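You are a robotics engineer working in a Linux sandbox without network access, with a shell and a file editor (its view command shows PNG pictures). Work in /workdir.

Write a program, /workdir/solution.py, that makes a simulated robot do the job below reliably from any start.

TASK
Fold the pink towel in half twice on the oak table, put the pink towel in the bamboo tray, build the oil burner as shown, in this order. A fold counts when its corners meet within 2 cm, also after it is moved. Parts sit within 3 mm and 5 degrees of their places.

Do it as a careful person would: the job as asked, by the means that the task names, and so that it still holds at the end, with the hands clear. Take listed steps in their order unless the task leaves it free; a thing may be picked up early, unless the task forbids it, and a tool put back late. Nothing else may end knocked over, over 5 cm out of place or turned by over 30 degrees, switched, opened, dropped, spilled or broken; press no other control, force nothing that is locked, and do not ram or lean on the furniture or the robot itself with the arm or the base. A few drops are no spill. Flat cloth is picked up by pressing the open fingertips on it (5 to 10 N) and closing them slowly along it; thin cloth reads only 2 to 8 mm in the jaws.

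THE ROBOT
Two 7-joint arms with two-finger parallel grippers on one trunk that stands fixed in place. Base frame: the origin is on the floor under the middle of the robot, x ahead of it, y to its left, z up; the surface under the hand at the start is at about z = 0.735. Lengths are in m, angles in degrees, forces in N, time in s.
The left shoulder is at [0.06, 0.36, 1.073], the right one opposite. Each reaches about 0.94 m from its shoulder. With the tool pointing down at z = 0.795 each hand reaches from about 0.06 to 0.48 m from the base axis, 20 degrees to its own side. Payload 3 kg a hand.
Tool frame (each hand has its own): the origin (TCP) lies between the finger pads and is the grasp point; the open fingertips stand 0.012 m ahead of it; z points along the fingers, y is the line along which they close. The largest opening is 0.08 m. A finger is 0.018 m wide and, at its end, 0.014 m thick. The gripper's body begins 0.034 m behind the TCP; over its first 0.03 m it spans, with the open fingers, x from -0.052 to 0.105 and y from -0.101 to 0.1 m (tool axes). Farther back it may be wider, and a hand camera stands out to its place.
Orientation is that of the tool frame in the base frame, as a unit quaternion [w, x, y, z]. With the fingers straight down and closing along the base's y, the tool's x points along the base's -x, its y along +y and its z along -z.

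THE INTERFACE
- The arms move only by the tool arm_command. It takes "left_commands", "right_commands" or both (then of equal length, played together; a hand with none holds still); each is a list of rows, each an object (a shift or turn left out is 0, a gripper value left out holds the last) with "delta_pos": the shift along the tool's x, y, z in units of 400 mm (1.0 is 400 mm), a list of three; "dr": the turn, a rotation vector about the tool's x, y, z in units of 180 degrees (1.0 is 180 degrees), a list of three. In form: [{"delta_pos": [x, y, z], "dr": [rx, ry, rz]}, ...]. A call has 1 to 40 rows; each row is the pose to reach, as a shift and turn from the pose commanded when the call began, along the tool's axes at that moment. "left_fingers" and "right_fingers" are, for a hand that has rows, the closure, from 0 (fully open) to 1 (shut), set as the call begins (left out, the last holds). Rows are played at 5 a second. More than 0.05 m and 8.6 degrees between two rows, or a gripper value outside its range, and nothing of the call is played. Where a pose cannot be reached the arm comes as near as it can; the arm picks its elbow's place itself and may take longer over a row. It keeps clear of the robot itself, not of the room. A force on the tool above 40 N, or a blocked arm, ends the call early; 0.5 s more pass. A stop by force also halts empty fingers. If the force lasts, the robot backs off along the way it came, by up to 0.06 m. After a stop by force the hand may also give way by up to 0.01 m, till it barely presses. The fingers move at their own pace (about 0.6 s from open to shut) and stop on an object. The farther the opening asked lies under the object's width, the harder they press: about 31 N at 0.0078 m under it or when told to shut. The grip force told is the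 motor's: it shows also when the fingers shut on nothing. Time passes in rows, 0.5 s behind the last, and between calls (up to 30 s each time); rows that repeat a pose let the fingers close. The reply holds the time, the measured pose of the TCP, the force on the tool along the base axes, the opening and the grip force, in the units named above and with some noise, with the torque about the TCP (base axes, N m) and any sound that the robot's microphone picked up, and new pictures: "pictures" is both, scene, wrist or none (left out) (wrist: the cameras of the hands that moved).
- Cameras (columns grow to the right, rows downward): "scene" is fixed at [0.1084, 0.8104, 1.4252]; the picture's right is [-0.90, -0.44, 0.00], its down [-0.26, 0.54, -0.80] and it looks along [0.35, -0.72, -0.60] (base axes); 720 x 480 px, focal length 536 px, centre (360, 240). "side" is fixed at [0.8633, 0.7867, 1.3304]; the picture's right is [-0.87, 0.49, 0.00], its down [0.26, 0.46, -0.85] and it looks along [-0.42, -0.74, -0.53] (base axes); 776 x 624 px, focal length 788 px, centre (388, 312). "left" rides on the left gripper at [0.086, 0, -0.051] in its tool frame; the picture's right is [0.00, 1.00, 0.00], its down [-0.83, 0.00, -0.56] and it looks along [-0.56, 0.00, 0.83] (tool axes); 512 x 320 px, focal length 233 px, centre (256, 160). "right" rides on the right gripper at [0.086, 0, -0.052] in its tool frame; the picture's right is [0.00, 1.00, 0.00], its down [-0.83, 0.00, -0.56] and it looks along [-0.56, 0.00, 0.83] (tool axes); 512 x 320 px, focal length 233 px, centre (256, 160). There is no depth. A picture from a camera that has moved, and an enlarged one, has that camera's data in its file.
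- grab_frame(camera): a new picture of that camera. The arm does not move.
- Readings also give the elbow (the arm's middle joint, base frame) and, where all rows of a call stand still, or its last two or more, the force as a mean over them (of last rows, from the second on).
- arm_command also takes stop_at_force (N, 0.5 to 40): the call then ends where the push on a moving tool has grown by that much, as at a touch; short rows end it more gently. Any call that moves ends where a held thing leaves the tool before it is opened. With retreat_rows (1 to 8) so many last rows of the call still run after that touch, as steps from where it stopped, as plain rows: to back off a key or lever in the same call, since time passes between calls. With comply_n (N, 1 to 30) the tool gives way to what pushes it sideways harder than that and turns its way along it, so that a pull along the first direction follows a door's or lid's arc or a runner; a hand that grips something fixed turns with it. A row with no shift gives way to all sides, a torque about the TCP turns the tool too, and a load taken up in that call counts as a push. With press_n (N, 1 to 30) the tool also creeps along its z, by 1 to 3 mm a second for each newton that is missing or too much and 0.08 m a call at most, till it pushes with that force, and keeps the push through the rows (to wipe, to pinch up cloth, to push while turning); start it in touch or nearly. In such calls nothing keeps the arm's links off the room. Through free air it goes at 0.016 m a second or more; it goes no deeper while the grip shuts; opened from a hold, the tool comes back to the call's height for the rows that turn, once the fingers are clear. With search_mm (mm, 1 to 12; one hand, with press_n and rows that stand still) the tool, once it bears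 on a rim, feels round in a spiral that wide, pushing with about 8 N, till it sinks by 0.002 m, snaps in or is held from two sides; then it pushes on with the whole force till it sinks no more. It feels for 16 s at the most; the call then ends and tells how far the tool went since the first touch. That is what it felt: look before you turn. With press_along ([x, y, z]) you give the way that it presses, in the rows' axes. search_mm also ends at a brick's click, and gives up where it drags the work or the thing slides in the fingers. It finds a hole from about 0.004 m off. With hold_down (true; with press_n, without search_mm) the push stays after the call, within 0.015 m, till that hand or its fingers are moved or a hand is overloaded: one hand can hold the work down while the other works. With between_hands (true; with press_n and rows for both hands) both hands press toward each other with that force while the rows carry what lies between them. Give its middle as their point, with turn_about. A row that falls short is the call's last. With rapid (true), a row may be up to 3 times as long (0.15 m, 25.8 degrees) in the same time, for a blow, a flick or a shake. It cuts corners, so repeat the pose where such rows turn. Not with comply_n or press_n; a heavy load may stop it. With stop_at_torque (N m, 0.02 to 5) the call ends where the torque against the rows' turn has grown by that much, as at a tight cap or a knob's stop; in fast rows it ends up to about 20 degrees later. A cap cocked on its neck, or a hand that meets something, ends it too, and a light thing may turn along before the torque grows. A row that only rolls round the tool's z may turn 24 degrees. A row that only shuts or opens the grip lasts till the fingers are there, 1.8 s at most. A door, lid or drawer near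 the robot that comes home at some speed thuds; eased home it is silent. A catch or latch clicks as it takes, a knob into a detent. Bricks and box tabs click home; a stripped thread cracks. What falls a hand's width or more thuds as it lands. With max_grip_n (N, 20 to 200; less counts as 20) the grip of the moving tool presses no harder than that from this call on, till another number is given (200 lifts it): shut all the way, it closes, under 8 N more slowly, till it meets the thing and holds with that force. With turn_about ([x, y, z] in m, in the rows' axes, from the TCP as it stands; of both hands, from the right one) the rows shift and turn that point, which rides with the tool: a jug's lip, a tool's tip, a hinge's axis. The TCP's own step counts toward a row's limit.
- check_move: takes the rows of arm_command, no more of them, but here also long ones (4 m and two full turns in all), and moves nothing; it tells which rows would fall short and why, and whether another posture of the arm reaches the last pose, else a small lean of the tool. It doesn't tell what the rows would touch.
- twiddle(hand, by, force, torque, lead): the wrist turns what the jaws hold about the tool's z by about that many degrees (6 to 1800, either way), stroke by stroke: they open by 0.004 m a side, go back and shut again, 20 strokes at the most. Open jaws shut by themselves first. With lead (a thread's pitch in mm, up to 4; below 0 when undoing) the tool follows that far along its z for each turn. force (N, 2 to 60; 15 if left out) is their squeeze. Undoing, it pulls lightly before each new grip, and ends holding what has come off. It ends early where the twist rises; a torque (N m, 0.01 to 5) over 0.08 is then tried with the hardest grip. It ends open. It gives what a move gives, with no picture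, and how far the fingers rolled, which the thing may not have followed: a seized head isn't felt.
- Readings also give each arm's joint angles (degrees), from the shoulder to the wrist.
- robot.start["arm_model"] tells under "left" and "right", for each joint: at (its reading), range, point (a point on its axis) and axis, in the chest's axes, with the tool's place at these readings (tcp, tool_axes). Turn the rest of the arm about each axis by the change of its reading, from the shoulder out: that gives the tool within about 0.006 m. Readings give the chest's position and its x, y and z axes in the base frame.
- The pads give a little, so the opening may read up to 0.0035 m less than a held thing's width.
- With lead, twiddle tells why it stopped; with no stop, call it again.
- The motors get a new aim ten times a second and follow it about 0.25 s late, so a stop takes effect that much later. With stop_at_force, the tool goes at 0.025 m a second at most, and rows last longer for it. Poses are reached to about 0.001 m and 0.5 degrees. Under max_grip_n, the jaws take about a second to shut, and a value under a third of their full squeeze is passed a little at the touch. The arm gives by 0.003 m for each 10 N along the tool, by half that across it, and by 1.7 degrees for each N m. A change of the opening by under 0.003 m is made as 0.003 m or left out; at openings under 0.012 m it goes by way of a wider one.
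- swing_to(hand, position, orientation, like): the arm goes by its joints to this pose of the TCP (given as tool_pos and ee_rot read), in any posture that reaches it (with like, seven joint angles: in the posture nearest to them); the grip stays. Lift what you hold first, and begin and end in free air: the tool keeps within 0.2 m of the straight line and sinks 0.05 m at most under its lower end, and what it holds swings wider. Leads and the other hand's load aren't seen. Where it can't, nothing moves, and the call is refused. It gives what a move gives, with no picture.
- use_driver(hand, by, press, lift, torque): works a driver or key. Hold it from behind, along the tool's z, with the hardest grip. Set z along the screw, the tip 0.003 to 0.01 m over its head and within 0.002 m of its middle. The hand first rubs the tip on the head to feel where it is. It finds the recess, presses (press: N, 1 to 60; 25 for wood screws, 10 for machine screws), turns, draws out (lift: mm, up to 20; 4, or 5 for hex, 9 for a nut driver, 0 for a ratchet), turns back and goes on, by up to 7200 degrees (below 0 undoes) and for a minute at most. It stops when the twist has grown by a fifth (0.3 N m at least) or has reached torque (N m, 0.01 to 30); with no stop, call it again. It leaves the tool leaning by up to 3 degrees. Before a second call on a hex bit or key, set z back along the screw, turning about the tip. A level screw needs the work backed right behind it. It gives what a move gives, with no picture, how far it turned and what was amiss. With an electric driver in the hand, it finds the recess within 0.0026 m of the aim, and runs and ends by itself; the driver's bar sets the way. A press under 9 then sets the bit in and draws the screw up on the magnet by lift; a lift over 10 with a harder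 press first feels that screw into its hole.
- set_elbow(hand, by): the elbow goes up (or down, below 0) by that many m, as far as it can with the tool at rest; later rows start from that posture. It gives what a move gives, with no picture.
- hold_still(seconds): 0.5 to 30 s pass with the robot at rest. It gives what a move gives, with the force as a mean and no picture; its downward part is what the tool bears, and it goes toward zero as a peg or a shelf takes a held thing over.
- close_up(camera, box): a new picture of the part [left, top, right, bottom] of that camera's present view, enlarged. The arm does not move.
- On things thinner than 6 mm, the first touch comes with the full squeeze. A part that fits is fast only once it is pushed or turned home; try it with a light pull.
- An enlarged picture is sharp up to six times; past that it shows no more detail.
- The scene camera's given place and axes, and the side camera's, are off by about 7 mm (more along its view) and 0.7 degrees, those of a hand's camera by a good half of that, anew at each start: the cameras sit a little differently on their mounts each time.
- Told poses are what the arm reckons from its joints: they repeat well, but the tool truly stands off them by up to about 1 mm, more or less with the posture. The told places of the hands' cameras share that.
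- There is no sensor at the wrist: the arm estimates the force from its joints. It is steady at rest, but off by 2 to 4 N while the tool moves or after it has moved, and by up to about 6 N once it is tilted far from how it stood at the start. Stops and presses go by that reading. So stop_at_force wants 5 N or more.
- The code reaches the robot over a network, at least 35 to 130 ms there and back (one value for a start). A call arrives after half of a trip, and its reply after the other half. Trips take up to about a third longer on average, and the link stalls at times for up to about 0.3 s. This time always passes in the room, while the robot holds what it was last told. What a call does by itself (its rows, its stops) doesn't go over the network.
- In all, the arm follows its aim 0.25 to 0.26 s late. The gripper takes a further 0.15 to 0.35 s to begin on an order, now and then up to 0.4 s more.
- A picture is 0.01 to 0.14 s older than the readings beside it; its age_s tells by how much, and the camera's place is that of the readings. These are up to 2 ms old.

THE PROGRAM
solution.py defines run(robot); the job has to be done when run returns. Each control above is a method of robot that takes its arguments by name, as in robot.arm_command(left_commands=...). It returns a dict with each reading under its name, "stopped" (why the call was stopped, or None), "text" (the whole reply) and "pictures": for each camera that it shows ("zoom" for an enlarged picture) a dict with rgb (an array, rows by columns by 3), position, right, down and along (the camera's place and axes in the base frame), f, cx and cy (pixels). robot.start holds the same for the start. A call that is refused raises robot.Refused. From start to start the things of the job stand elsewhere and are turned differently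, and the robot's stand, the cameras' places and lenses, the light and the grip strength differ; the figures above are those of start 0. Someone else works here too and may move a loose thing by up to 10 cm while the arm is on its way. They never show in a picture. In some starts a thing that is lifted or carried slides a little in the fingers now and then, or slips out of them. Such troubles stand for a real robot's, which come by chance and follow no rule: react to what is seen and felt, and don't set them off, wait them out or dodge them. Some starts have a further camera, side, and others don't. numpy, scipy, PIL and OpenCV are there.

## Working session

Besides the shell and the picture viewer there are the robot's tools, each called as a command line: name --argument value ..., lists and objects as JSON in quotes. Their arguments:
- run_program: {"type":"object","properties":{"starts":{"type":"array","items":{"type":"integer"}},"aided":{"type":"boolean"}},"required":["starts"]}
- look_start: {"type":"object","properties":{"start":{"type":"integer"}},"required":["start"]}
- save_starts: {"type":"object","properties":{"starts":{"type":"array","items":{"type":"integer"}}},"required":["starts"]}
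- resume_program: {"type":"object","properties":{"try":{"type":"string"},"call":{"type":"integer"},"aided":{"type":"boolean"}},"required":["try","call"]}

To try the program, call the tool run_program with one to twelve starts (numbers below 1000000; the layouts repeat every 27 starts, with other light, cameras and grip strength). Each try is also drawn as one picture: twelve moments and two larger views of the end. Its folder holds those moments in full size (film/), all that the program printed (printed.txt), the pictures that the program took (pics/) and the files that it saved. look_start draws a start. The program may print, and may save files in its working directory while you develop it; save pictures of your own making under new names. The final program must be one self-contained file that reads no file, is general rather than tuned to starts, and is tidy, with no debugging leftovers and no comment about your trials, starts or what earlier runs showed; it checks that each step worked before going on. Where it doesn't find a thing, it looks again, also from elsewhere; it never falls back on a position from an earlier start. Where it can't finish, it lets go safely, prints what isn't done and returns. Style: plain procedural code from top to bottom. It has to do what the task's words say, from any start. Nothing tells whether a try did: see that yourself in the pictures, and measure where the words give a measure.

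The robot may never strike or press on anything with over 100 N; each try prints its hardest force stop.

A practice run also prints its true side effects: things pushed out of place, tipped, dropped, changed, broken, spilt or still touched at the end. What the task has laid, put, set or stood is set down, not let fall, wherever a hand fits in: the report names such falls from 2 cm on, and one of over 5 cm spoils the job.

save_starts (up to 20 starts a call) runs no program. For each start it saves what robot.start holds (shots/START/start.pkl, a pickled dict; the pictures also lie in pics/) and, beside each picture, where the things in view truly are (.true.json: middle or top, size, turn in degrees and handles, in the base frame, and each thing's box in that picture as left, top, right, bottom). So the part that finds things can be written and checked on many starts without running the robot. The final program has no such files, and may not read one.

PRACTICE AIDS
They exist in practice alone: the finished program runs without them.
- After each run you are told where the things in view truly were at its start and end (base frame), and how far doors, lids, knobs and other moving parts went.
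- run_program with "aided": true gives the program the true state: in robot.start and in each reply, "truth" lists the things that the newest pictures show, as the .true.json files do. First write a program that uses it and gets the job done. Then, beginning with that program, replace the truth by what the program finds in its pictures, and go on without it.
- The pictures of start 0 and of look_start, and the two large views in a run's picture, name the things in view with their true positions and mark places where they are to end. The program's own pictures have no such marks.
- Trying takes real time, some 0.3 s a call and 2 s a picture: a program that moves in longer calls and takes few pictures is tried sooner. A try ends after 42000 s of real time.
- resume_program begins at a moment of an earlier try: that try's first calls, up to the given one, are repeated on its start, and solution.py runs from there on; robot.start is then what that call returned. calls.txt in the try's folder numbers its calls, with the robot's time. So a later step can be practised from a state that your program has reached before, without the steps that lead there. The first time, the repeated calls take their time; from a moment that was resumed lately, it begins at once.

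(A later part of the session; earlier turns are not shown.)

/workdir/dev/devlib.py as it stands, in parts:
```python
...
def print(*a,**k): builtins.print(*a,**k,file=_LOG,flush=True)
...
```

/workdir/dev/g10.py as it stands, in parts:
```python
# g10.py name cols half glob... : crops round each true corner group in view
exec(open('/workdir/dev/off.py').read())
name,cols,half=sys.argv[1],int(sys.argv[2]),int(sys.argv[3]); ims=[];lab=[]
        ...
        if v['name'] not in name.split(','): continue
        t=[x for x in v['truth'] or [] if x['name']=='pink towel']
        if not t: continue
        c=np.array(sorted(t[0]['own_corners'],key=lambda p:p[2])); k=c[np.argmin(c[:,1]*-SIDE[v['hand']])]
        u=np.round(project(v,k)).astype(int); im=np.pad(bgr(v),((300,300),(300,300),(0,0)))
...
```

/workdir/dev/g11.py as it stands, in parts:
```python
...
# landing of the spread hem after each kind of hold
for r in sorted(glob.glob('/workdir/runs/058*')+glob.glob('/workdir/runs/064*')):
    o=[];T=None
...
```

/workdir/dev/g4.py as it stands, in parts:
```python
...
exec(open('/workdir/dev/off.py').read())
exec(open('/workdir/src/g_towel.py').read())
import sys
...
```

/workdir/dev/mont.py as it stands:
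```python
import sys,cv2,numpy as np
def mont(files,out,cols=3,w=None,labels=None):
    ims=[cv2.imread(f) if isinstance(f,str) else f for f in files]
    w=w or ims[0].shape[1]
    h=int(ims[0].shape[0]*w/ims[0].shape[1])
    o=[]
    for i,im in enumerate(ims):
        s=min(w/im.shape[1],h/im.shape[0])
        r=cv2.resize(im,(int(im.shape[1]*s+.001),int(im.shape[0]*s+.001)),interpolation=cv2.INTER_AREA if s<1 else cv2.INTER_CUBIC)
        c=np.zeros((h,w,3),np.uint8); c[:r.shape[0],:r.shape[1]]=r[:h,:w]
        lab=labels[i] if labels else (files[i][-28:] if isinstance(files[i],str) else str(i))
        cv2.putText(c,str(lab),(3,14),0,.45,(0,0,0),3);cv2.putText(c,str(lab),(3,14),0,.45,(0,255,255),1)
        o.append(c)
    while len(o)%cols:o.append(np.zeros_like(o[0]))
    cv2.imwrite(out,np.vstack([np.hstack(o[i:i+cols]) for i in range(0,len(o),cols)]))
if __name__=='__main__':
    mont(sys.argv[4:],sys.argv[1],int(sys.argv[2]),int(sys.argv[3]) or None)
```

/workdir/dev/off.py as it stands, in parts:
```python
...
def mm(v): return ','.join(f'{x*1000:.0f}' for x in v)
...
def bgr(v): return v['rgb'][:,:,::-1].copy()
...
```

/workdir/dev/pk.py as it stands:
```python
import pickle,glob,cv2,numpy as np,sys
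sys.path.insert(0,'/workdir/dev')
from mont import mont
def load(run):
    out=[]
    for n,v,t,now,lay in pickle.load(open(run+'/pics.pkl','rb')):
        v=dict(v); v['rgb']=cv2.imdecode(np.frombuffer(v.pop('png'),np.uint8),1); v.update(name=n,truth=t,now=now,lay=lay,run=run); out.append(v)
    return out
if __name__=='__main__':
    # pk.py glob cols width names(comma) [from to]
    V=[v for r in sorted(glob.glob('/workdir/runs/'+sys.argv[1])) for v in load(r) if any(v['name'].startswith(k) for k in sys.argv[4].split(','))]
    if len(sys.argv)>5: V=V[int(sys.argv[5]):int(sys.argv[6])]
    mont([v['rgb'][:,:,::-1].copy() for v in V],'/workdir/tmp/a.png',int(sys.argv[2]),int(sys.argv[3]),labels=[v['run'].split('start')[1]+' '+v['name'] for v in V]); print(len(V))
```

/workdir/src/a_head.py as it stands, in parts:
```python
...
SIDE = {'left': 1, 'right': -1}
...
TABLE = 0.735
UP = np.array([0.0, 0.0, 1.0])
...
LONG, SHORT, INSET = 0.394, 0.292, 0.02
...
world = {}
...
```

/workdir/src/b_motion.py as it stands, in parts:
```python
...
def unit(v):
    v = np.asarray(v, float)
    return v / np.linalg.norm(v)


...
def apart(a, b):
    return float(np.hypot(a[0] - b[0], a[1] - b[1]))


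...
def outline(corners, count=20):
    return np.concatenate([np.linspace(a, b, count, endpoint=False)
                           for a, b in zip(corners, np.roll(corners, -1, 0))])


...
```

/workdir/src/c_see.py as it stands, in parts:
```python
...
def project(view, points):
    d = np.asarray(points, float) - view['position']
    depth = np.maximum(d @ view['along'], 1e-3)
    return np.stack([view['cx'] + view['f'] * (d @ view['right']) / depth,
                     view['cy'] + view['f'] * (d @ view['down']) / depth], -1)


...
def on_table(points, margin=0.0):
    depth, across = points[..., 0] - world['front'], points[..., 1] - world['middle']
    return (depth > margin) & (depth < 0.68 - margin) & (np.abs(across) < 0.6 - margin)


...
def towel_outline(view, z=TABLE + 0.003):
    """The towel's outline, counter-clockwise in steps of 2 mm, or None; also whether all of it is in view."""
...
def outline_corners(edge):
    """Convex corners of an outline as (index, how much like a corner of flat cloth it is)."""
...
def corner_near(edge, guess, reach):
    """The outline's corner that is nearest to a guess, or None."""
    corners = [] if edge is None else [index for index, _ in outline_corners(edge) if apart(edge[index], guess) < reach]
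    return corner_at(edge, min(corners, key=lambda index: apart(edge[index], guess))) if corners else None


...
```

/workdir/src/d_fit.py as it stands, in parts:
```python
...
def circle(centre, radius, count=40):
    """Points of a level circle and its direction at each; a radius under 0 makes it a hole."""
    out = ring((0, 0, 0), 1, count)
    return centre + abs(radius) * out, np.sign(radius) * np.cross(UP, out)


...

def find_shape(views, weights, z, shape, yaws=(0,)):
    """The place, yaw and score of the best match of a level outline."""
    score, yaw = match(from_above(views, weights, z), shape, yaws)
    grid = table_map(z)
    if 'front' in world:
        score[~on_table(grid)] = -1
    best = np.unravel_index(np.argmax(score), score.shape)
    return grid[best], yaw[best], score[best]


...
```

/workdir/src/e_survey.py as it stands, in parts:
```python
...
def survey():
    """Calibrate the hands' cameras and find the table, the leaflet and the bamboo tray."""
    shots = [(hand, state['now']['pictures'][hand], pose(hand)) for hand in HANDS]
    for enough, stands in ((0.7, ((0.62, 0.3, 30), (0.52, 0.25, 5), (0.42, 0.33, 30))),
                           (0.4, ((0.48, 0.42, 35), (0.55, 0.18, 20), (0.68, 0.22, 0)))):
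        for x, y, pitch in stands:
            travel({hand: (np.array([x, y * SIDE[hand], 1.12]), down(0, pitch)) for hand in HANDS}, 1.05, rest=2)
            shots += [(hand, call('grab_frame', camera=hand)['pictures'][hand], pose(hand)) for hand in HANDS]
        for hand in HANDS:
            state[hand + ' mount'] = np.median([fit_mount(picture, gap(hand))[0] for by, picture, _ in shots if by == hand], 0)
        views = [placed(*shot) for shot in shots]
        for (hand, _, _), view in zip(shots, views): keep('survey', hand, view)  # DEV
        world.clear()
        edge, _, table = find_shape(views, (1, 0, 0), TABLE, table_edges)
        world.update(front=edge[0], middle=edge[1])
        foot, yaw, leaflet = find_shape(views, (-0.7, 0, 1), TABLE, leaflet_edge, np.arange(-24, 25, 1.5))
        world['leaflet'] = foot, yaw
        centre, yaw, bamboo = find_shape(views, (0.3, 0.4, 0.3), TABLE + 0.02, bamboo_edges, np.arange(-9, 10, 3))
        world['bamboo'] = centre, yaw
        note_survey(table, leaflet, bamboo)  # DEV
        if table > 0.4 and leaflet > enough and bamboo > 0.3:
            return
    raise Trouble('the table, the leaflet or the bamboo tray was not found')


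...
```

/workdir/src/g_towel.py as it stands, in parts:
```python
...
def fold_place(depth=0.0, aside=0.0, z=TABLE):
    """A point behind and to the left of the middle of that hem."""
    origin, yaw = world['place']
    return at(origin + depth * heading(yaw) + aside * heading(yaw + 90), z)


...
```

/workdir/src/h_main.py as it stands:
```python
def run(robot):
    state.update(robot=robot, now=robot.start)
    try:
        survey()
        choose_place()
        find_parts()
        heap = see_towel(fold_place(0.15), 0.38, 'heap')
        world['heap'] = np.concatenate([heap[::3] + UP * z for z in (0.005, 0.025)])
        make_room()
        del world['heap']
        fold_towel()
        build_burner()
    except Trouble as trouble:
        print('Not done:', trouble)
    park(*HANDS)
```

View /workdir/tmp/a.png

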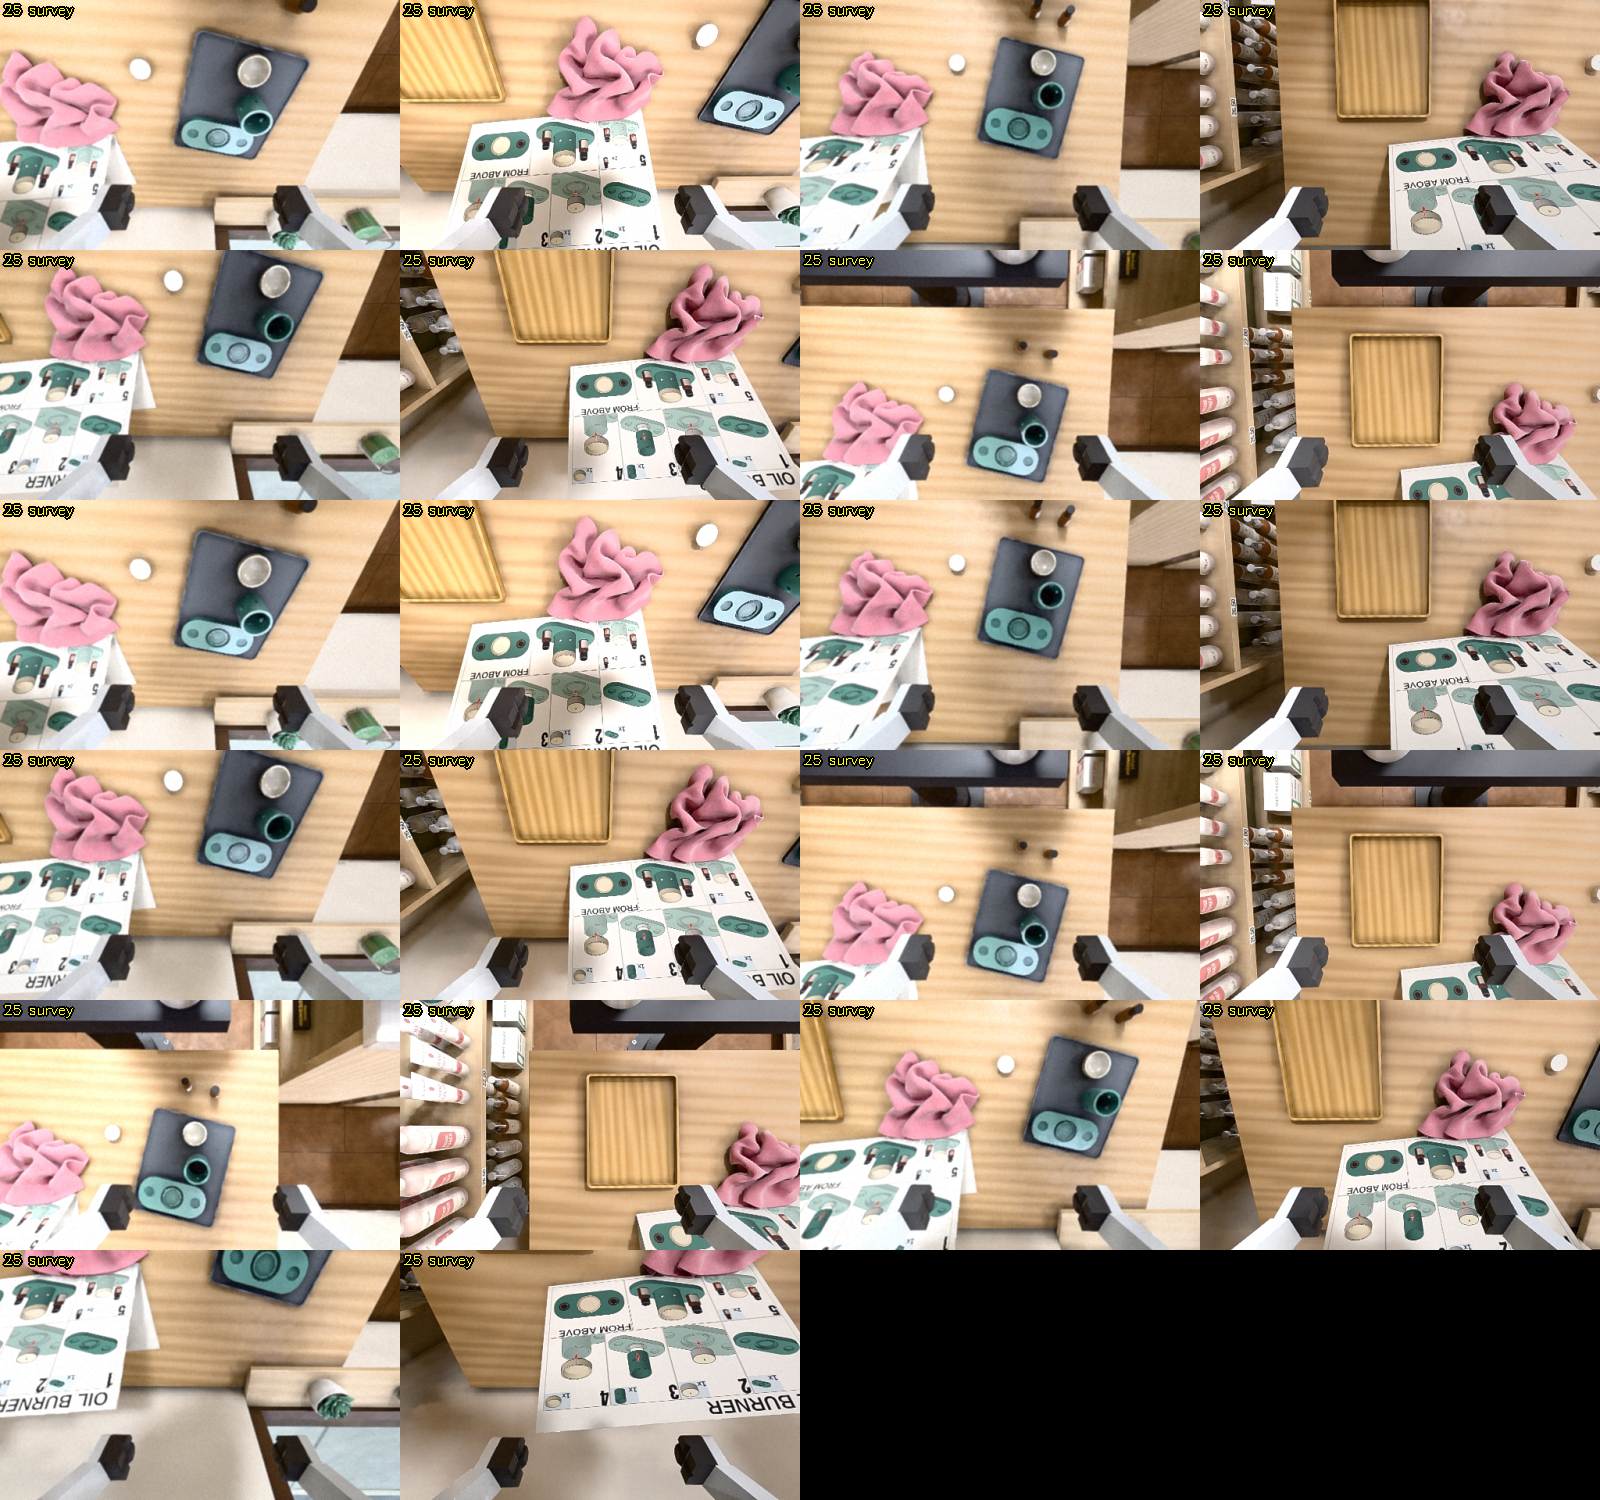

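```bash
cd /workdir && python3 - <<'E'
s=open('src/d_fit.py').read()
s=s.replace('''def find_shape(views, weights, z, shape, yaws=(0,)):
    """The place, yaw and score of the best match of a level outline."""''','''def find_shape(views, weights, z, shape, yaws=(0,), depth=0.0):
    """The place, yaw and score of the best match of a level outline, at least this far behind the table's front."""''')
s=s.replace("score[~on_table(grid)] = -1","score[~on_table(grid) | (grid[..., 0] < world['front'] + depth)] = -1")
open('src/d_fit.py','w').write(s)
s=open('src/e_survey.py').read()
s=s.replace("leaflet_edge, np.arange(-24, 25, 1.5))","leaflet_edge, np.arange(-24, 25, 1.5), 0.2)").replace("((0.7, ((0.62","((0.6, ((0.62")
open('src/e_survey.py','w').write(s)
s=open('src/h_main.py').read()
s=s.replace("world['heap'] = np.concatenate([heap[::3] + UP * z for z in (0.005, 0.025)])","""filled = np.concatenate([heap.mean(0) + (heap[::3] - heap.mean(0)) * share for share in np.arange(0.2, 1.01, 0.1)])
        world['heap'] = np.concatenate([filled + UP * z for z in (0.005, 0.025)])""")
open('src/h_main.py','w').write(s)
E
cat > tmp/q.py <<'E'
exec(open('/workdir/dev/off.py').read()); exec(open('/workdir/src/g_towel.py').read())
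for r in sorted(glob.glob('/workdir/runs/05[4578]*')+glob.glob('/workdir/runs/064*')):
    try: V=load(r)
    except: continue
    for k,v in enumerate(V):
        if v['name']!='half' or v['hand']!='left' or not v['truth']: continue
        world.update(v['lay']['world']); E=[towel_outline(u)[0] for u in V[k:k+2]]
        C=[corner_near(e,fold_place(0.01,s*LONG/2),0.05) for e,s in zip(E,(1,-1))]
        if any(c is None for c in C): continue
        t=[x for x in v['truth'] if x['name']=='pink towel']
        if not t: continue
        c=np.array(t[0]['own_corners']); T=[min(c,key=lambda p:np.linalg.norm(p-k_[0])) for k_ in C]
        al=unit(C[0][0]-C[1][0]); bk=np.cross(al,UP); o=''
        for e,cc,tt,s in zip(E,C,T,(1,-1)):
            d=e-cc[0]; m=(abs(d@bk)<.04)&(-s*d@al>.012)&(-s*d@al<.19)
            sd=(abs(d@al)<.03)&(d@bk>.012)&(d@bk<.05)
            q=dict(outline_corners(e)); qq=max(v for i,v in q.items() if apart(e[i],cc[0])<.012)
            o+=f" | err {mm([(cc[0]-tt)@bk,(cc[0]-tt)@al])} z{mm([tt[2]-TABLE])} hem {mm([(d@bk)[m].min(),(d@bk)[m].max()])} side {mm([(s*d@al)[sd].min(),(s*d@al)[sd].max()]) if sd.any() else ''} q{qq:.2f}"
        nx=[u for u in V[k+2:k+9] if u['name']=='strip' and u['truth']]
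        if nx:
            c2=np.array([x for x in nx[0]['truth'] if x['name']=='pink towel'][0]['own_corners']); o+=' moved '+' '.join(mm((c2[np.argmin(np.linalg.norm(c-tt,axis=1))]-tt)[:2]) for tt in T)
        print(r.split('/')[-1].replace('_start','/'),mm([apart(C[0][0],C[1][0])]),o)
E
python3 tmp/q.py
```

```text
054/0 398  | err -1,2 z3 hem -5,-1 side -2,-1 q0.91 | err -2,-0 z6 hem -8,-1 side 1,1 q0.96 moved 0,1 0,0
054/1 393  | err -5,-0 z7 hem -4,-0 side 1,1 q0.94 | err -6,1 z11 hem -4,3 side 1,2 q1.00 moved -1,1 0,0
054/9 401  | err -5,1 z4 hem -4,-0 side -2,-1 q0.95 | err -3,-1 z3 hem -6,-1 side -2,-1 q0.96 moved -7,-3 0,0
055/1 401  | err -6,2 z5 hem -3,1 side -3,-1 q0.83 | err -3,-1 z3 hem -3,-0 side -1,-1 q0.93 moved 0,1 0,0
055/12 397  | err -3,1 z3 hem -4,-1 side -6,11 q0.97 | err -4,0 z7 hem -5,0 side 1,2 q0.93 moved 0,0 -2,0
055/9 399  | err -2,2 z3 hem -3,0 side -2,-0 q0.98 | err -6,-1 z9 hem -5,1 side -0,1 q1.00 moved 1,0 -1,-1
055/9 392  | err -3,2 z3 hem -8,-1 side -4,-2 q0.97 | err -22,2 z3 hem -8,1 side 1,6 q1.00 moved -1,-1 0,0
057/12 400  | err -3,0 z3 hem -7,-1 side -7,4 q1.00 | err -3,-1 z4 hem -7,-1 side -3,-0 q0.93 moved -1,0 -1,0
057/20 397  | err -4,1 z7 hem -3,0 side -1,0 q1.00 | err -4,0 z5 hem -1,2 side -1,-0 q0.79 moved 0,0 0,0
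057/7 396  | err -0,17 z3 hem -22,-11 side 0,4 q0.55 | err -0,-0 z3 hem -13,-1 side -5,-2 q0.91 moved 1,0 -4,0
057/7 396  | err -4,-0 z6 hem -8,0 side -2,-0 q0.92 | err -2,0 z3 hem -5,2 side -3,-1 q0.84 moved 0,0 0,0
057/7 393  | err -12,-1 z16 hem 2,9 side -2,-1 q1.00 | err -1,0 z3 hem 0,3 side -1,-0 q0.91 moved -1,0 0,0
057/7 392  | err -14,-2 z11 hem -0,7 side -1,2 q0.80 | err -0,1 z3 hem 0,3 side -1,-0 q0.95 moved -2,0 0,0
058/13 396  | err -3,1 z5 hem -7,-0 side -3,-0 q0.95 | err -3,2 z3 hem -9,-1 side -2,-1 q0.92 moved 0,0 0,0
058/2 400  | err -4,2 z5 hem -7,-1 side -3,-1 q0.95 | err -0,0 z3 hem -3,-0 side -2,-0 q0.84 moved 0,0 1,0
058/3 395  | err -2,1 z4 hem -4,-0 side -1,-0 q0.95 | err -5,2 z7 hem -7,-0 side 1,3 q0.79 moved 0,0 -3,0
058/4 392  | err -2,-1 z3 hem -5,-0 side 0,1 q0.84 | err -3,-2 z3 hem -7,-1 side -3,-1 q0.69 moved 8,0 -2,-3
058/5 390  | err -26,-3 z3 hem -5,1 side 1,6 q0.73 | err -3,-0 z3 hem -6,-0 side -3,-1 q0.96 moved -12,-4 -2,0
058/5 398  | err -4,2 z3 hem -4,1 side -4,-1 q0.86 | err -3,0 z3 hem -6,-1 side -0,1 q0.81 moved -1,0 -2,0
058/6 395  | err -3,-2 z8 hem -4,1 side 0,1 q0.98 | err -4,-1 z5 hem -3,1 side -1,-0 q0.79 moved 4,0 -5,0
064/23 396  | err -0,-1 z3 hem -6,-1 side -1,-0 q0.90 | err -5,-1 z3 hem -11,-1 side -2,-0 q0.80 moved 0,0 -1,0
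064/26 396  | err -3,-1 z4 hem -2,1 side -1,0 q0.75 | err -3,1 z3 hem -5,-0 side -2,-0 q0.99 moved 0,0 0,0
064/28 398  | err -3,1 z3 hem -7,0 side -3,-1 q0.85 | err -3,-0 z3 hem -6,-0 side -3,-1 q0.82 moved 0,0 0,0
064/35 398  | err -3,2 z4 hem -3,-0 side -3,-1 q0.92 | err -2,1 z3 hem -4,-0 side -1,0 q0.92 moved 0,0 0,0
064/35 394  | err -22,1 z3 hem -9,1 side -1,2 q0.95 | err -4,2 z3 hem -10,-1 side -3,-0 q0.93 moved 0,0 0,0
064/38 398  | err -2,1 z3 hem -4,-0 side -3,-1 q0.89 | err -2,-1 z3 hem -4,-1 side 1,2 q0.90 moved 4,-1 -6,-1
064/42 397  | err -2,2 z3 hem -3,-1 side -3,-1 q0.88 | err -0,1 z3 hem -2,-1 side -3,-0 q0.93 moved 5,-1 -1,-1
```

```bash
cd /workdir && cat > tmp/q.py <<'E'
exec(open('/workdir/dev/off.py').read()); exec(open('/workdir/src/g_towel.py').read())
out=[]
for r in sorted(glob.glob('/workdir/runs/05[578]*')+glob.glob('/workdir/runs/064*')):
    try: V=load(r)
    except: continue
    for v in V:
        if v['name']!='half' or not v['truth']: continue
        world.update(v['lay']['world']); s=SIDE[v['hand']]; C=corner_near(towel_outline(v)[0],fold_place(0.01,s*LONG/2),0.05)
        t=[x for x in v['truth'] if x['name']=='pink towel']
        if C is None or not t: continue
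        tt=min(np.array(t[0]['own_corners']),key=lambda p:np.linalg.norm(p-C[0])); u=project(v,C[0]).astype(int)
        im=np.pad(bgr(v),((100,100),(100,100),(0,0)))[u[1]+80:u[1]+140,u[0]+100-(15 if s>0 else 45):u[0]+100+(45 if s>0 else 15)][:,::s]
        out.append(((C[0]-tt)[0],im.copy(),f"{mm([(C[0]-tt)[0]])} z{mm([tt[2]-TABLE])} {v['hand'][0]} {u}"))
out.sort(key=lambda o:o[0]); out=out[:10]+out[12::5][:6]
mont([o[1] for o in out],'/workdir/tmp/a.png',8,180,labels=[o[2] for o in out])
E
python3 tmp/q.py
```

```text
(no output)
```

View /workdir/tmp/a.png

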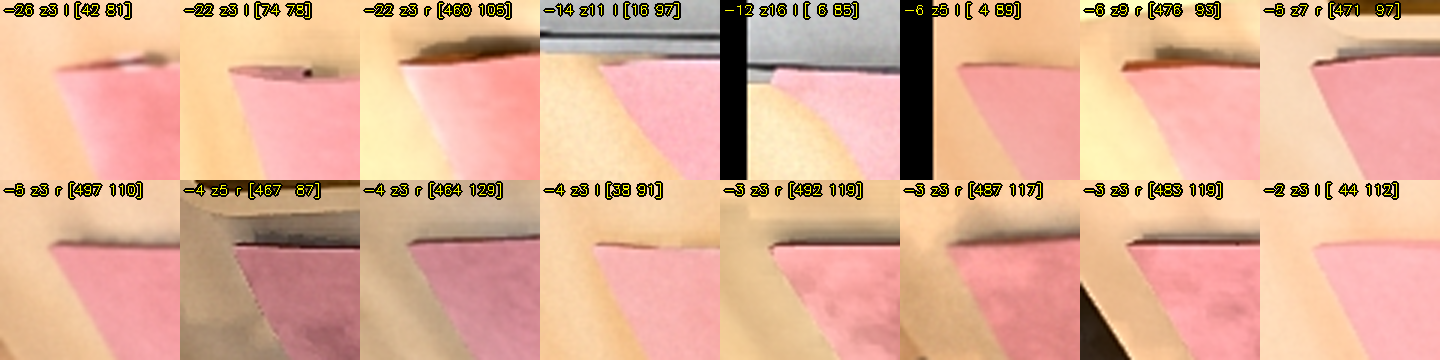

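```bash
cd /workdir && cat > tmp/q.py <<'E'
exec(open('/workdir/dev/off.py').read()); exec(open('/workdir/src/g_towel.py').read())
out=[]
for r in ['runs/058_start5','runs/058_start4']+sorted(glob.glob('/workdir/runs/064*')):
    for v in load(r):
        if v['name']!='before1' or not v['truth']: continue
        s=SIDE[v['hand']]; t=[x for x in v['truth'] if x['name']=='pink towel']
        c=np.array(t[0]['own_corners']); c=c[np.argsort(-s*c[:,1])[:2]]; b=c[np.argmin(c[:,2])]; im=bgr(v); u=project(v,b).astype(int); cv2.circle(im,tuple(u.tolist()),1,(0,0,0),-1)
        out.append((im[110:290,146:326] if s>0 else im[110:290,186:366][:,::-1],r.split('start')[1]+v['hand'][0]))
mont([o[0].copy() for o in out],'/workdir/tmp/a.png',7,220,labels=[o[1] for o in out])
E
python3 tmp/q.py
```

```text
(no output)
```

View /workdir/tmp/a.png

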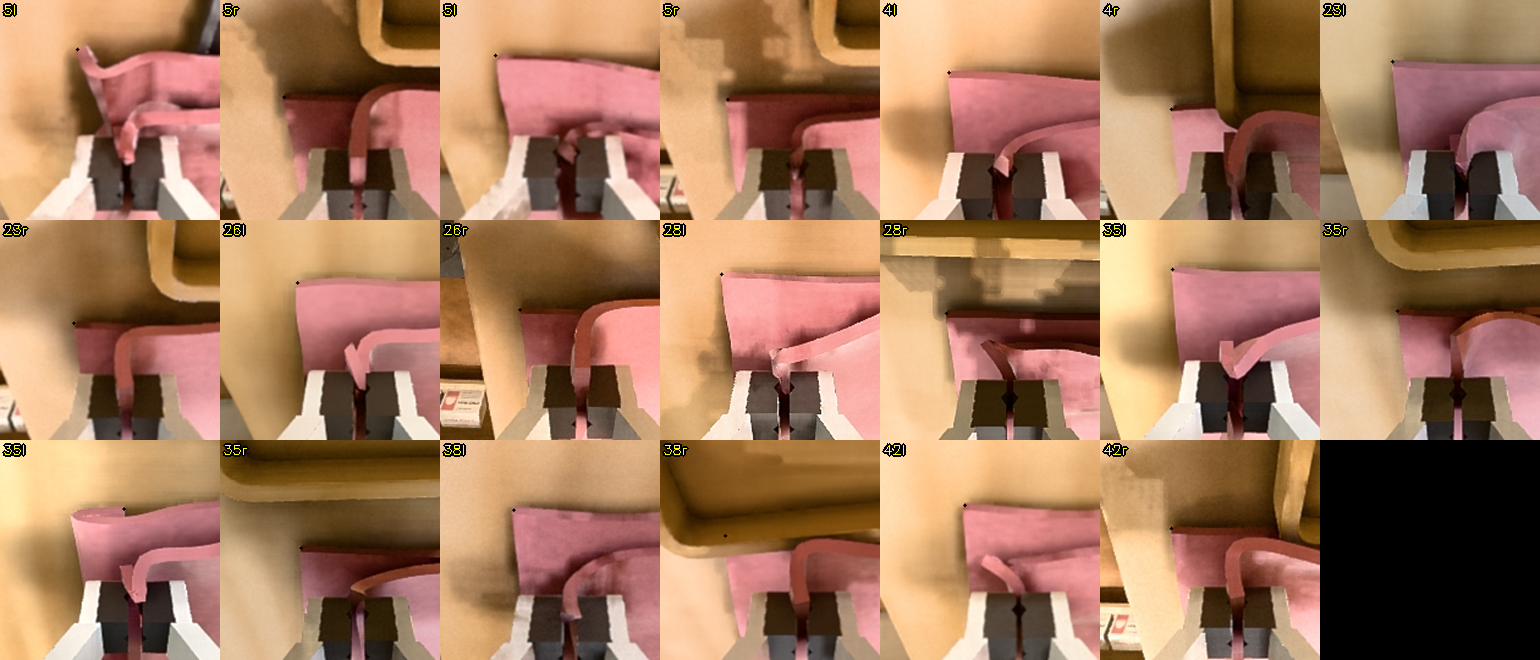

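```bash
cd /workdir && wc -l src/*.py && cat src/a_head.py src/b_motion.py
```

```text
   38 src/a_head.py
  311 src/b_motion.py
  149 src/c_see.py
  202 src/d_fit.py
  128 src/e_survey.py
  213 src/f_parts.py
  441 src/g_towel.py
   16 src/h_main.py
 1498 total
"""Fold a towel twice, lay it in the bamboo tray, then build the oil burner."""
import cv2
import numpy as np
from scipy import ndimage, optimize, spatial
from scipy.spatial.transform import Rotation

HANDS = ('left', 'right')
SIDE = {'left': 1, 'right': -1}
OTHER = {'left': 'right', 'right': 'left'}
TABLE = 0.735
UP = np.array([0.0, 0.0, 1.0])
ORIGIN = np.zeros(3)
CAMERA = np.array([0.086, 0.0, -0.0515])
CELL = 0.002
TEAL = (-1.3, 2, 0)

# The towel's sides, and how far from its corners it is pinched.
LONG, SHORT, INSET = 0.394, 0.292, 0.02

# Radius and height of each part, the radius where it is gripped, how far under its top the grasp point lies,
# and the mix of red, green and blue in which it is brighter than its surroundings.
PARTS = {
    'tealight': dict(radius=0.019, height=0.016, held=0.019, depth=-0.002, colour=(0, 0, 1)),
    'chimney': dict(radius=0.029, height=0.068, held=0.029, depth=0.010, colour=TEAL),
    'dish': dict(radius=0.029, height=0.021, held=0.029, depth=0.002, colour=(0, 0, 1)),
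    'bottle': dict(radius=0.0125, height=0.061, held=0.010, depth=0.004),
}

ORDER = ('tealight', 'chimney', 'dish', 'bottle', 'bottle')

state = {}
world = {}


class Trouble(Exception):
    """A step that cannot be finished."""


# ---------------------------------------------------------------- geometry

def unit(v):
    v = np.asarray(v, float)
    return v / np.linalg.norm(v)


def at(p, z):
    return np.array([p[0], p[1], z], float)


def heading(degrees):
    return np.array([np.cos(np.radians(degrees)), np.sin(np.radians(degrees)), 0.0])


def bearing(v):
    return np.degrees(np.arctan2(v[1], v[0]))


def apart(a, b):
    return float(np.hypot(a[0] - b[0], a[1] - b[1]))


def down(yaw=0.0, pitch=0.0):
    """Fingers down. At yaw 0 the camera is on the robot's side; at pitch 34 it looks straight down."""
    return Rotation.from_euler('ZY', [yaw, 180 + pitch], degrees=True).as_matrix()


def leaned(R, toward, degrees):
    """The orientation R with the top of the hand leaned toward a level direction."""
    return Rotation.from_rotvec(np.cross(UP, unit(at(toward, 0))) * np.radians(degrees)).as_matrix() @ R


def yaw_of(hand, R):
    """The hand's yaw, counted within the range of its wrist."""
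    middle = -60 * SIDE[hand]
    return middle + (bearing(R[:, 1]) - 90 - middle + 180) % 360 - 180


def ring(centre, radius, count=16):
    angles = np.linspace(0, 2 * np.pi, count, endpoint=False)
    return np.asarray(centre, float) + radius * np.stack([np.cos(angles), np.sin(angles), 0 * angles], 1)


def outline(corners, count=20):
    return np.concatenate([np.linspace(a, b, count, endpoint=False)
                           for a, b in zip(corners, np.roll(corners, -1, 0))])


def rectangle(centre, yaw, length, width):
    u, v = heading(yaw) * length / 2, heading(yaw + 90) * width / 2
    return np.asarray(centre, float) + np.array([u + v, -u + v, -u - v, u - v])


def inside(points, centre, yaw, length, width):
    """How far points lie inside a rectangle; below 0 outside it."""
    offset = np.asarray(points)[..., :2] - centre[:2]
    return np.minimum(length / 2 - np.abs(offset @ heading(yaw)[:2]), width / 2 - np.abs(offset @ heading(yaw + 90)[:2]))


# ---------------------------------------------------------------- moving

def call(name, **arguments):
    reply = getattr(state['robot'], name)(**arguments)
    if 'left_tool_pos' in reply:
        state['now'] = reply
    return reply


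def pose(hand):
    w, x, y, z = state['now'][hand + '_ee_rot']
    return np.array(state['now'][hand + '_tool_pos']), Rotation.from_quat([x, y, z, w]).as_matrix()


def gap(hand):
    return state['now'][hand + '_finger_gap']


def miss(goals):
    """How far the hands are from their goals, in units of 4 mm and 2 degrees."""
    return max(max(np.linalg.norm(p - pose(hand)[0]) / 0.004, np.degrees(Rotation.from_matrix(R.T @ pose(hand)[1]).magnitude()) / 2)
               for hand, (p, R) in goals.items())


def send(paths, openings, options):
    """One arm command. True if nothing stopped it."""
    arguments = dict(options)
    for hand, path in paths.items():
        p0, R0 = pose(hand)
        arguments[hand + '_commands'] = [{'delta_pos': (R0.T @ (p - p0) / 0.4).tolist(),
                                          'dr': (Rotation.from_matrix(R0.T @ R).as_rotvec() / np.pi).tolist()} for p, R in path]
        if openings and hand in openings:
            arguments[hand + '_fingers'] = float(np.clip(1 - openings[hand] / 0.08, 0, 1))
    reply = call('arm_command', **arguments)
    log_reply(reply, options)  # DEV
    return not reply['stopped']


def play(paths, openings=None, **options):
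    """Play a list of poses for each hand. True if nothing stopped them and the last one was reached."""
    for first in range(0, len(next(iter(paths.values()))), 40):
        ends = {hand: path[:first + 40][-1] for hand, path in paths.items()}
        if not send({hand: path[first:first + 40] for hand, path in paths.items()}, openings, options):
            return False
        if 'press_n' not in options and miss(ends) > 1:
            note_miss(ends)  # DEV
            # Rows count from the commanded pose, which lies off the measured one while the hand presses on something.
            if miss(ends) > 4 or not send({hand: [end] for hand, end in ends.items()}, None, {}) or miss(ends) > 1:
                return False
    return True


def between(hand, a, b, share):
    """The pose part way from a to b; the wrist turns the way that its range allows."""
    yaws = [yaw_of(hand, R) for R in (a[1], b[1])]
    tilts = [Rotation.from_matrix(down(yaw).T @ R).as_rotvec() for yaw, R in zip(yaws, (a[1], b[1]))]
    tilt = Rotation.from_rotvec(tilts[0] + (tilts[1] - tilts[0]) * share).as_matrix()
    return a[0] + (b[0] - a[0]) * share, down(yaws[0] + (yaws[1] - yaws[0]) * share) @ tilt


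def move(*stops, step=0.045, rest=0, openings=None, **options):
    """Go along straight lines through stops, each a dict of hand: (position, orientation)."""
    last = {hand: pose(hand) for hand in stops[0]}
    paths = {hand: [] for hand in last}
    for stop in stops:
        count = 1
        for hand, (p, R) in stop.items():
            half = between(hand, last[hand], (p, R), 0.5)[1]
            turn = sum(np.degrees(Rotation.from_matrix(half.T @ end).magnitude()) for end in (last[hand][1], R))
            count = max(count, int(np.ceil(max(np.linalg.norm(p - last[hand][0]) / step, turn / 7.8))))
        for hand in stop:
            paths[hand] += [between(hand, last[hand], stop[hand], (k + 1) / count) for k in range(count)]
        last = stop
    return play({hand: path + path[-1:] * rest for hand, path in paths.items()}, openings, **options)


def stay(hands, rows=1, openings=None, **options):
    return play({hand: [pose(hand)] * rows for hand in hands}, openings, **options)


def shoulder(hand):
    return np.array([0.06, 0.36 * SIDE[hand], 1.073])


def arm_shape(hand, p, R):
    """With the elbow up: the distance from the shoulder to the wrist, and how far the wrist is bent (degrees)."""
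    flange = p - 0.207 * R[:, 2] - shoulder(hand)
    out = unit(at(flange, 0))
    wrist = flange - 0.088 * unit(out - (out @ R[:, 2]) * R[:, 2])
    span = np.linalg.norm(wrist)
    dip = np.arccos(min(1, (span ** 2 + 0.0476) / (0.7856 * span))) - np.arcsin(wrist[2] / span)
    return span, 78 - np.degrees(dip + np.arcsin(out @ R[:, 2]))


def strain(hand, p, R):
    """How far a pose lies outside the arm's easy range (m); 0 within it."""
    span, bend = arm_shape(hand, p, R)
    turn = SIDE[hand] * (yaw_of(hand, R) - bearing(p - shoulder(hand)))
    return max(0, 0.245 - span, span - 0.70, (-12 - bend) / 1000, (turn - 105) / 1000, (-195 - turn) / 1000)


def parking(hand):
    return np.array([0.52, 0.46 * SIDE[hand], 1.1]), down(-60 * SIDE[hand])


def crossing_room(hand, goal, z, points, load):
    """The least room that the hand and the part in it have on the way to a goal at the height z.

    Turning the hand far with a nearly straight wrist winds the forearm up, and counts as a lack of room."""
    ends = [(at(p, max(p[2], z)), R) for p, R in (pose(hand), goal)]
    turn = abs(yaw_of(hand, goal[1]) - yaw_of(hand, ends[0][1]))
    room = 1.0
    for share in np.linspace(0, 1, 21)[1:-1]:
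        p, R = between(hand, *ends, share)
        room = min(room, clearance(p, R, gap(hand), points), 0.015 + (arm_shape(hand, p, R)[1] - min(35, turn / 2)) / 4000)
        if load:
            shape = PARTS[load['kind']]
            high = points[(points[:, 2] > p[2] - shape['height'] - 0.012) & (points[:, 2] < p[2])]
            room = min(room, np.linalg.norm((high - p)[:, :2], axis=1).min(initial=1) - shape['radius'])
    return room


def cross_over(goals, height, openings=None, rest=0, load=None):
    """Rise to this height, or higher if something is in the way, cross over and come down to the goals."""
    if 'bamboo' in world:
        points = obstacles(load)
        height = max(np.arange(height, 1.1, 0.015), default=height,
                     key=lambda z: min(0.015, *(crossing_room(hand, goals[hand], z, points, load) for hand in goals)))
    up, over = {}, {}
    for hand, (p, R) in goals.items():
        p0, R0 = pose(hand)
        up[hand] = at(p0, max(p0[2], height)), R0
        over[hand] = at(p, max(p[2], height)), R
    stops = [stop for stop, before in ((up, {h: pose(h) for h in goals}), (over, up), (goals, over))
             if stop is over or any(np.linalg.norm(stop[h][0] - before[h][0]) > 0.001 for h in goals)]
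    return move(*stops, step=0.03 if load else 0.045, openings=openings, rest=rest)


def unwind(hand):
    """Take an arm up into free air and swing it back into its usual posture."""
    for _ in range(15):
        p, R = pose(hand)
        if p[2] > 0.93:
            break
        out = unit(at(p - shoulder(hand), 0))
        if state['now'][hand + '_joint angles'][5] < -20 and p[2] > 0.8:
            R = leaned(R, -out, 7)
        move({hand: (p + 0.025 * out * (arm_shape(hand, p, R)[0] < 0.25) + 0.04 * UP, R)})
    home = np.array([0.68, 0.28 * SIDE[hand], 1.11])
    cross_over({hand: (home, down())}, 1.05)
    note_joints('unwind', hand)  # DEV
    try:
        call('swing_to', hand=hand, position=home.tolist(), orientation=[0, 0, 1, 0], like=state['robot'].start[hand + '_joint angles'])
    except state['robot'].Refused:
        pass
    note_joints('  to', hand)  # DEV


def raise_elbows(hands):
    """Bring elbows that have drifted sideways back up."""
    for hand in hands:
        if abs(state['now'][hand + '_joint angles'][2]) > 25:
            call('set_elbow', hand=hand, by=0.2)


def travel(goals, height=0.92, openings=None, rest=0, load=None):
    """Cross over to the goals. Empty hands that fall short are unwound and try once more."""
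    raise_elbows(goals)
    if cross_over(goals, height, openings, rest, load):
        raise_elbows(goals)
        return True
    if load or state['now']['stopped']:
        return False
    for hand in goals:
        unwind(hand)
    return cross_over(goals, height, openings, rest)


def rise(hands, by):
    return move({hand: (pose(hand)[0] + UP * by, pose(hand)[1]) for hand in hands}, step=0.025)


def wound_up(hand):
    joints = state['now'][hand + '_joint angles']
    return abs(joints[2]) > 45 or abs(joints[4]) > 80


def park(*hands):
    away = [hand for hand in hands if np.linalg.norm(pose(hand)[0] - parking(hand)[0]) > 0.02]
    for hand in away:
        if wound_up(hand):
            unwind(hand)
        travel({hand: parking(hand)}, 0.95)


# ---------------------------------------------------------------- keeping clear

def leaflet_points(margin=0.0):
    """Points on the face of the leaflet, which leans back from its foot."""
    centre, yaw = world['leaflet']
    foot = centre + np.linspace(-0.21 - margin, 0.21 + margin, 30)[:, None] * heading(yaw + 90)
    return np.concatenate([foot + rise * (UP + 0.45 * heading(yaw)) for rise in np.arange(0, 0.28 + margin, 0.015)])


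def obstacles(skip=None):
    """Points on everything that a hand must not touch."""
    front, middle = world['front'], world['middle']
    heights = np.arange(0.75, 1.25, 0.03)
    points = [[(front - 0.01, y, z) for y in middle + np.arange(0.59, 0.85, 0.03) for z in heights],
              [(x, middle + 0.59, z) for x in front - np.arange(0.01, 0.3, 0.03) for z in heights],
              outline(rectangle(*world['bamboo'], 0.28, 0.226), 30)]
    for z in heights[:12]:
        points += [ring((0.06, y, z), 0.09) for y in (0.36, -0.36)]
    points += [leaflet_points(), world.get('heap', np.empty((0, 3)))]
    if 'tray' in world:
        points.append(outline(rectangle(*world['tray'], 0.268, 0.218), 30))
    if 'base' in world:
        points.append(base_outline(*world['base']))
    for part in world.get('parts', []):
        if part is not skip:
            shape = PARTS[part['kind']]
            points += [ring(part['foot'] + UP * shape['height'] * share, shape['radius']) for share in (0.4, 0.7, 1)]
    return np.concatenate(points)


def clearance(p, R, opening, points):
    """The least distance from the hand at this pose to the points and to the table."""
    inner = opening / 2
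    boxes = np.array([
        [(-0.009, inner, -0.012), (0.009, inner + 0.014, 0.012)],
        [(-0.011, inner, -0.04), (0.011, inner + 0.026, -0.012)],
        [(-0.052, 0, -0.11), (0.035, 0.101, -0.034)],
        [(0.0, 0, -0.11), (0.11, 0.025, -0.034)],
        [(-0.08, 0, -0.3), (0.08, 0.08, -0.11)]])
    local = (points - p) @ R
    local = local[np.abs(local).max(1) < 0.33]
    local[:, 1] = np.abs(local[:, 1])
    outside = np.maximum(np.maximum(boxes[:, :1] - local, local - boxes[:, 1:]), 0)
    lowest = min(p[2] + R[2] @ (x, y, -0.034) for x, y in ((-0.052, 0.1), (-0.052, -0.1), (0.11, 0.025), (0.11, -0.025)))
    return min(np.linalg.norm(outside, axis=2).min(initial=1.0), lowest - TABLE)


def base_outline(centre, yaw, count=12):
    """Points round the top edge of the burner's base."""
    u, v = heading(yaw), heading(yaw + 90)
    angles = np.linspace(-np.pi / 2, np.pi / 2, count)[:, None]
    half = np.concatenate([0.045 * u + 0.04 * (np.cos(angles) * u + np.sin(angles) * v),
                           np.linspace(0.04, -0.04, count // 2)[:, None] * u + 0.04 * v])
    return centre + np.concatenate([half, -half])
```

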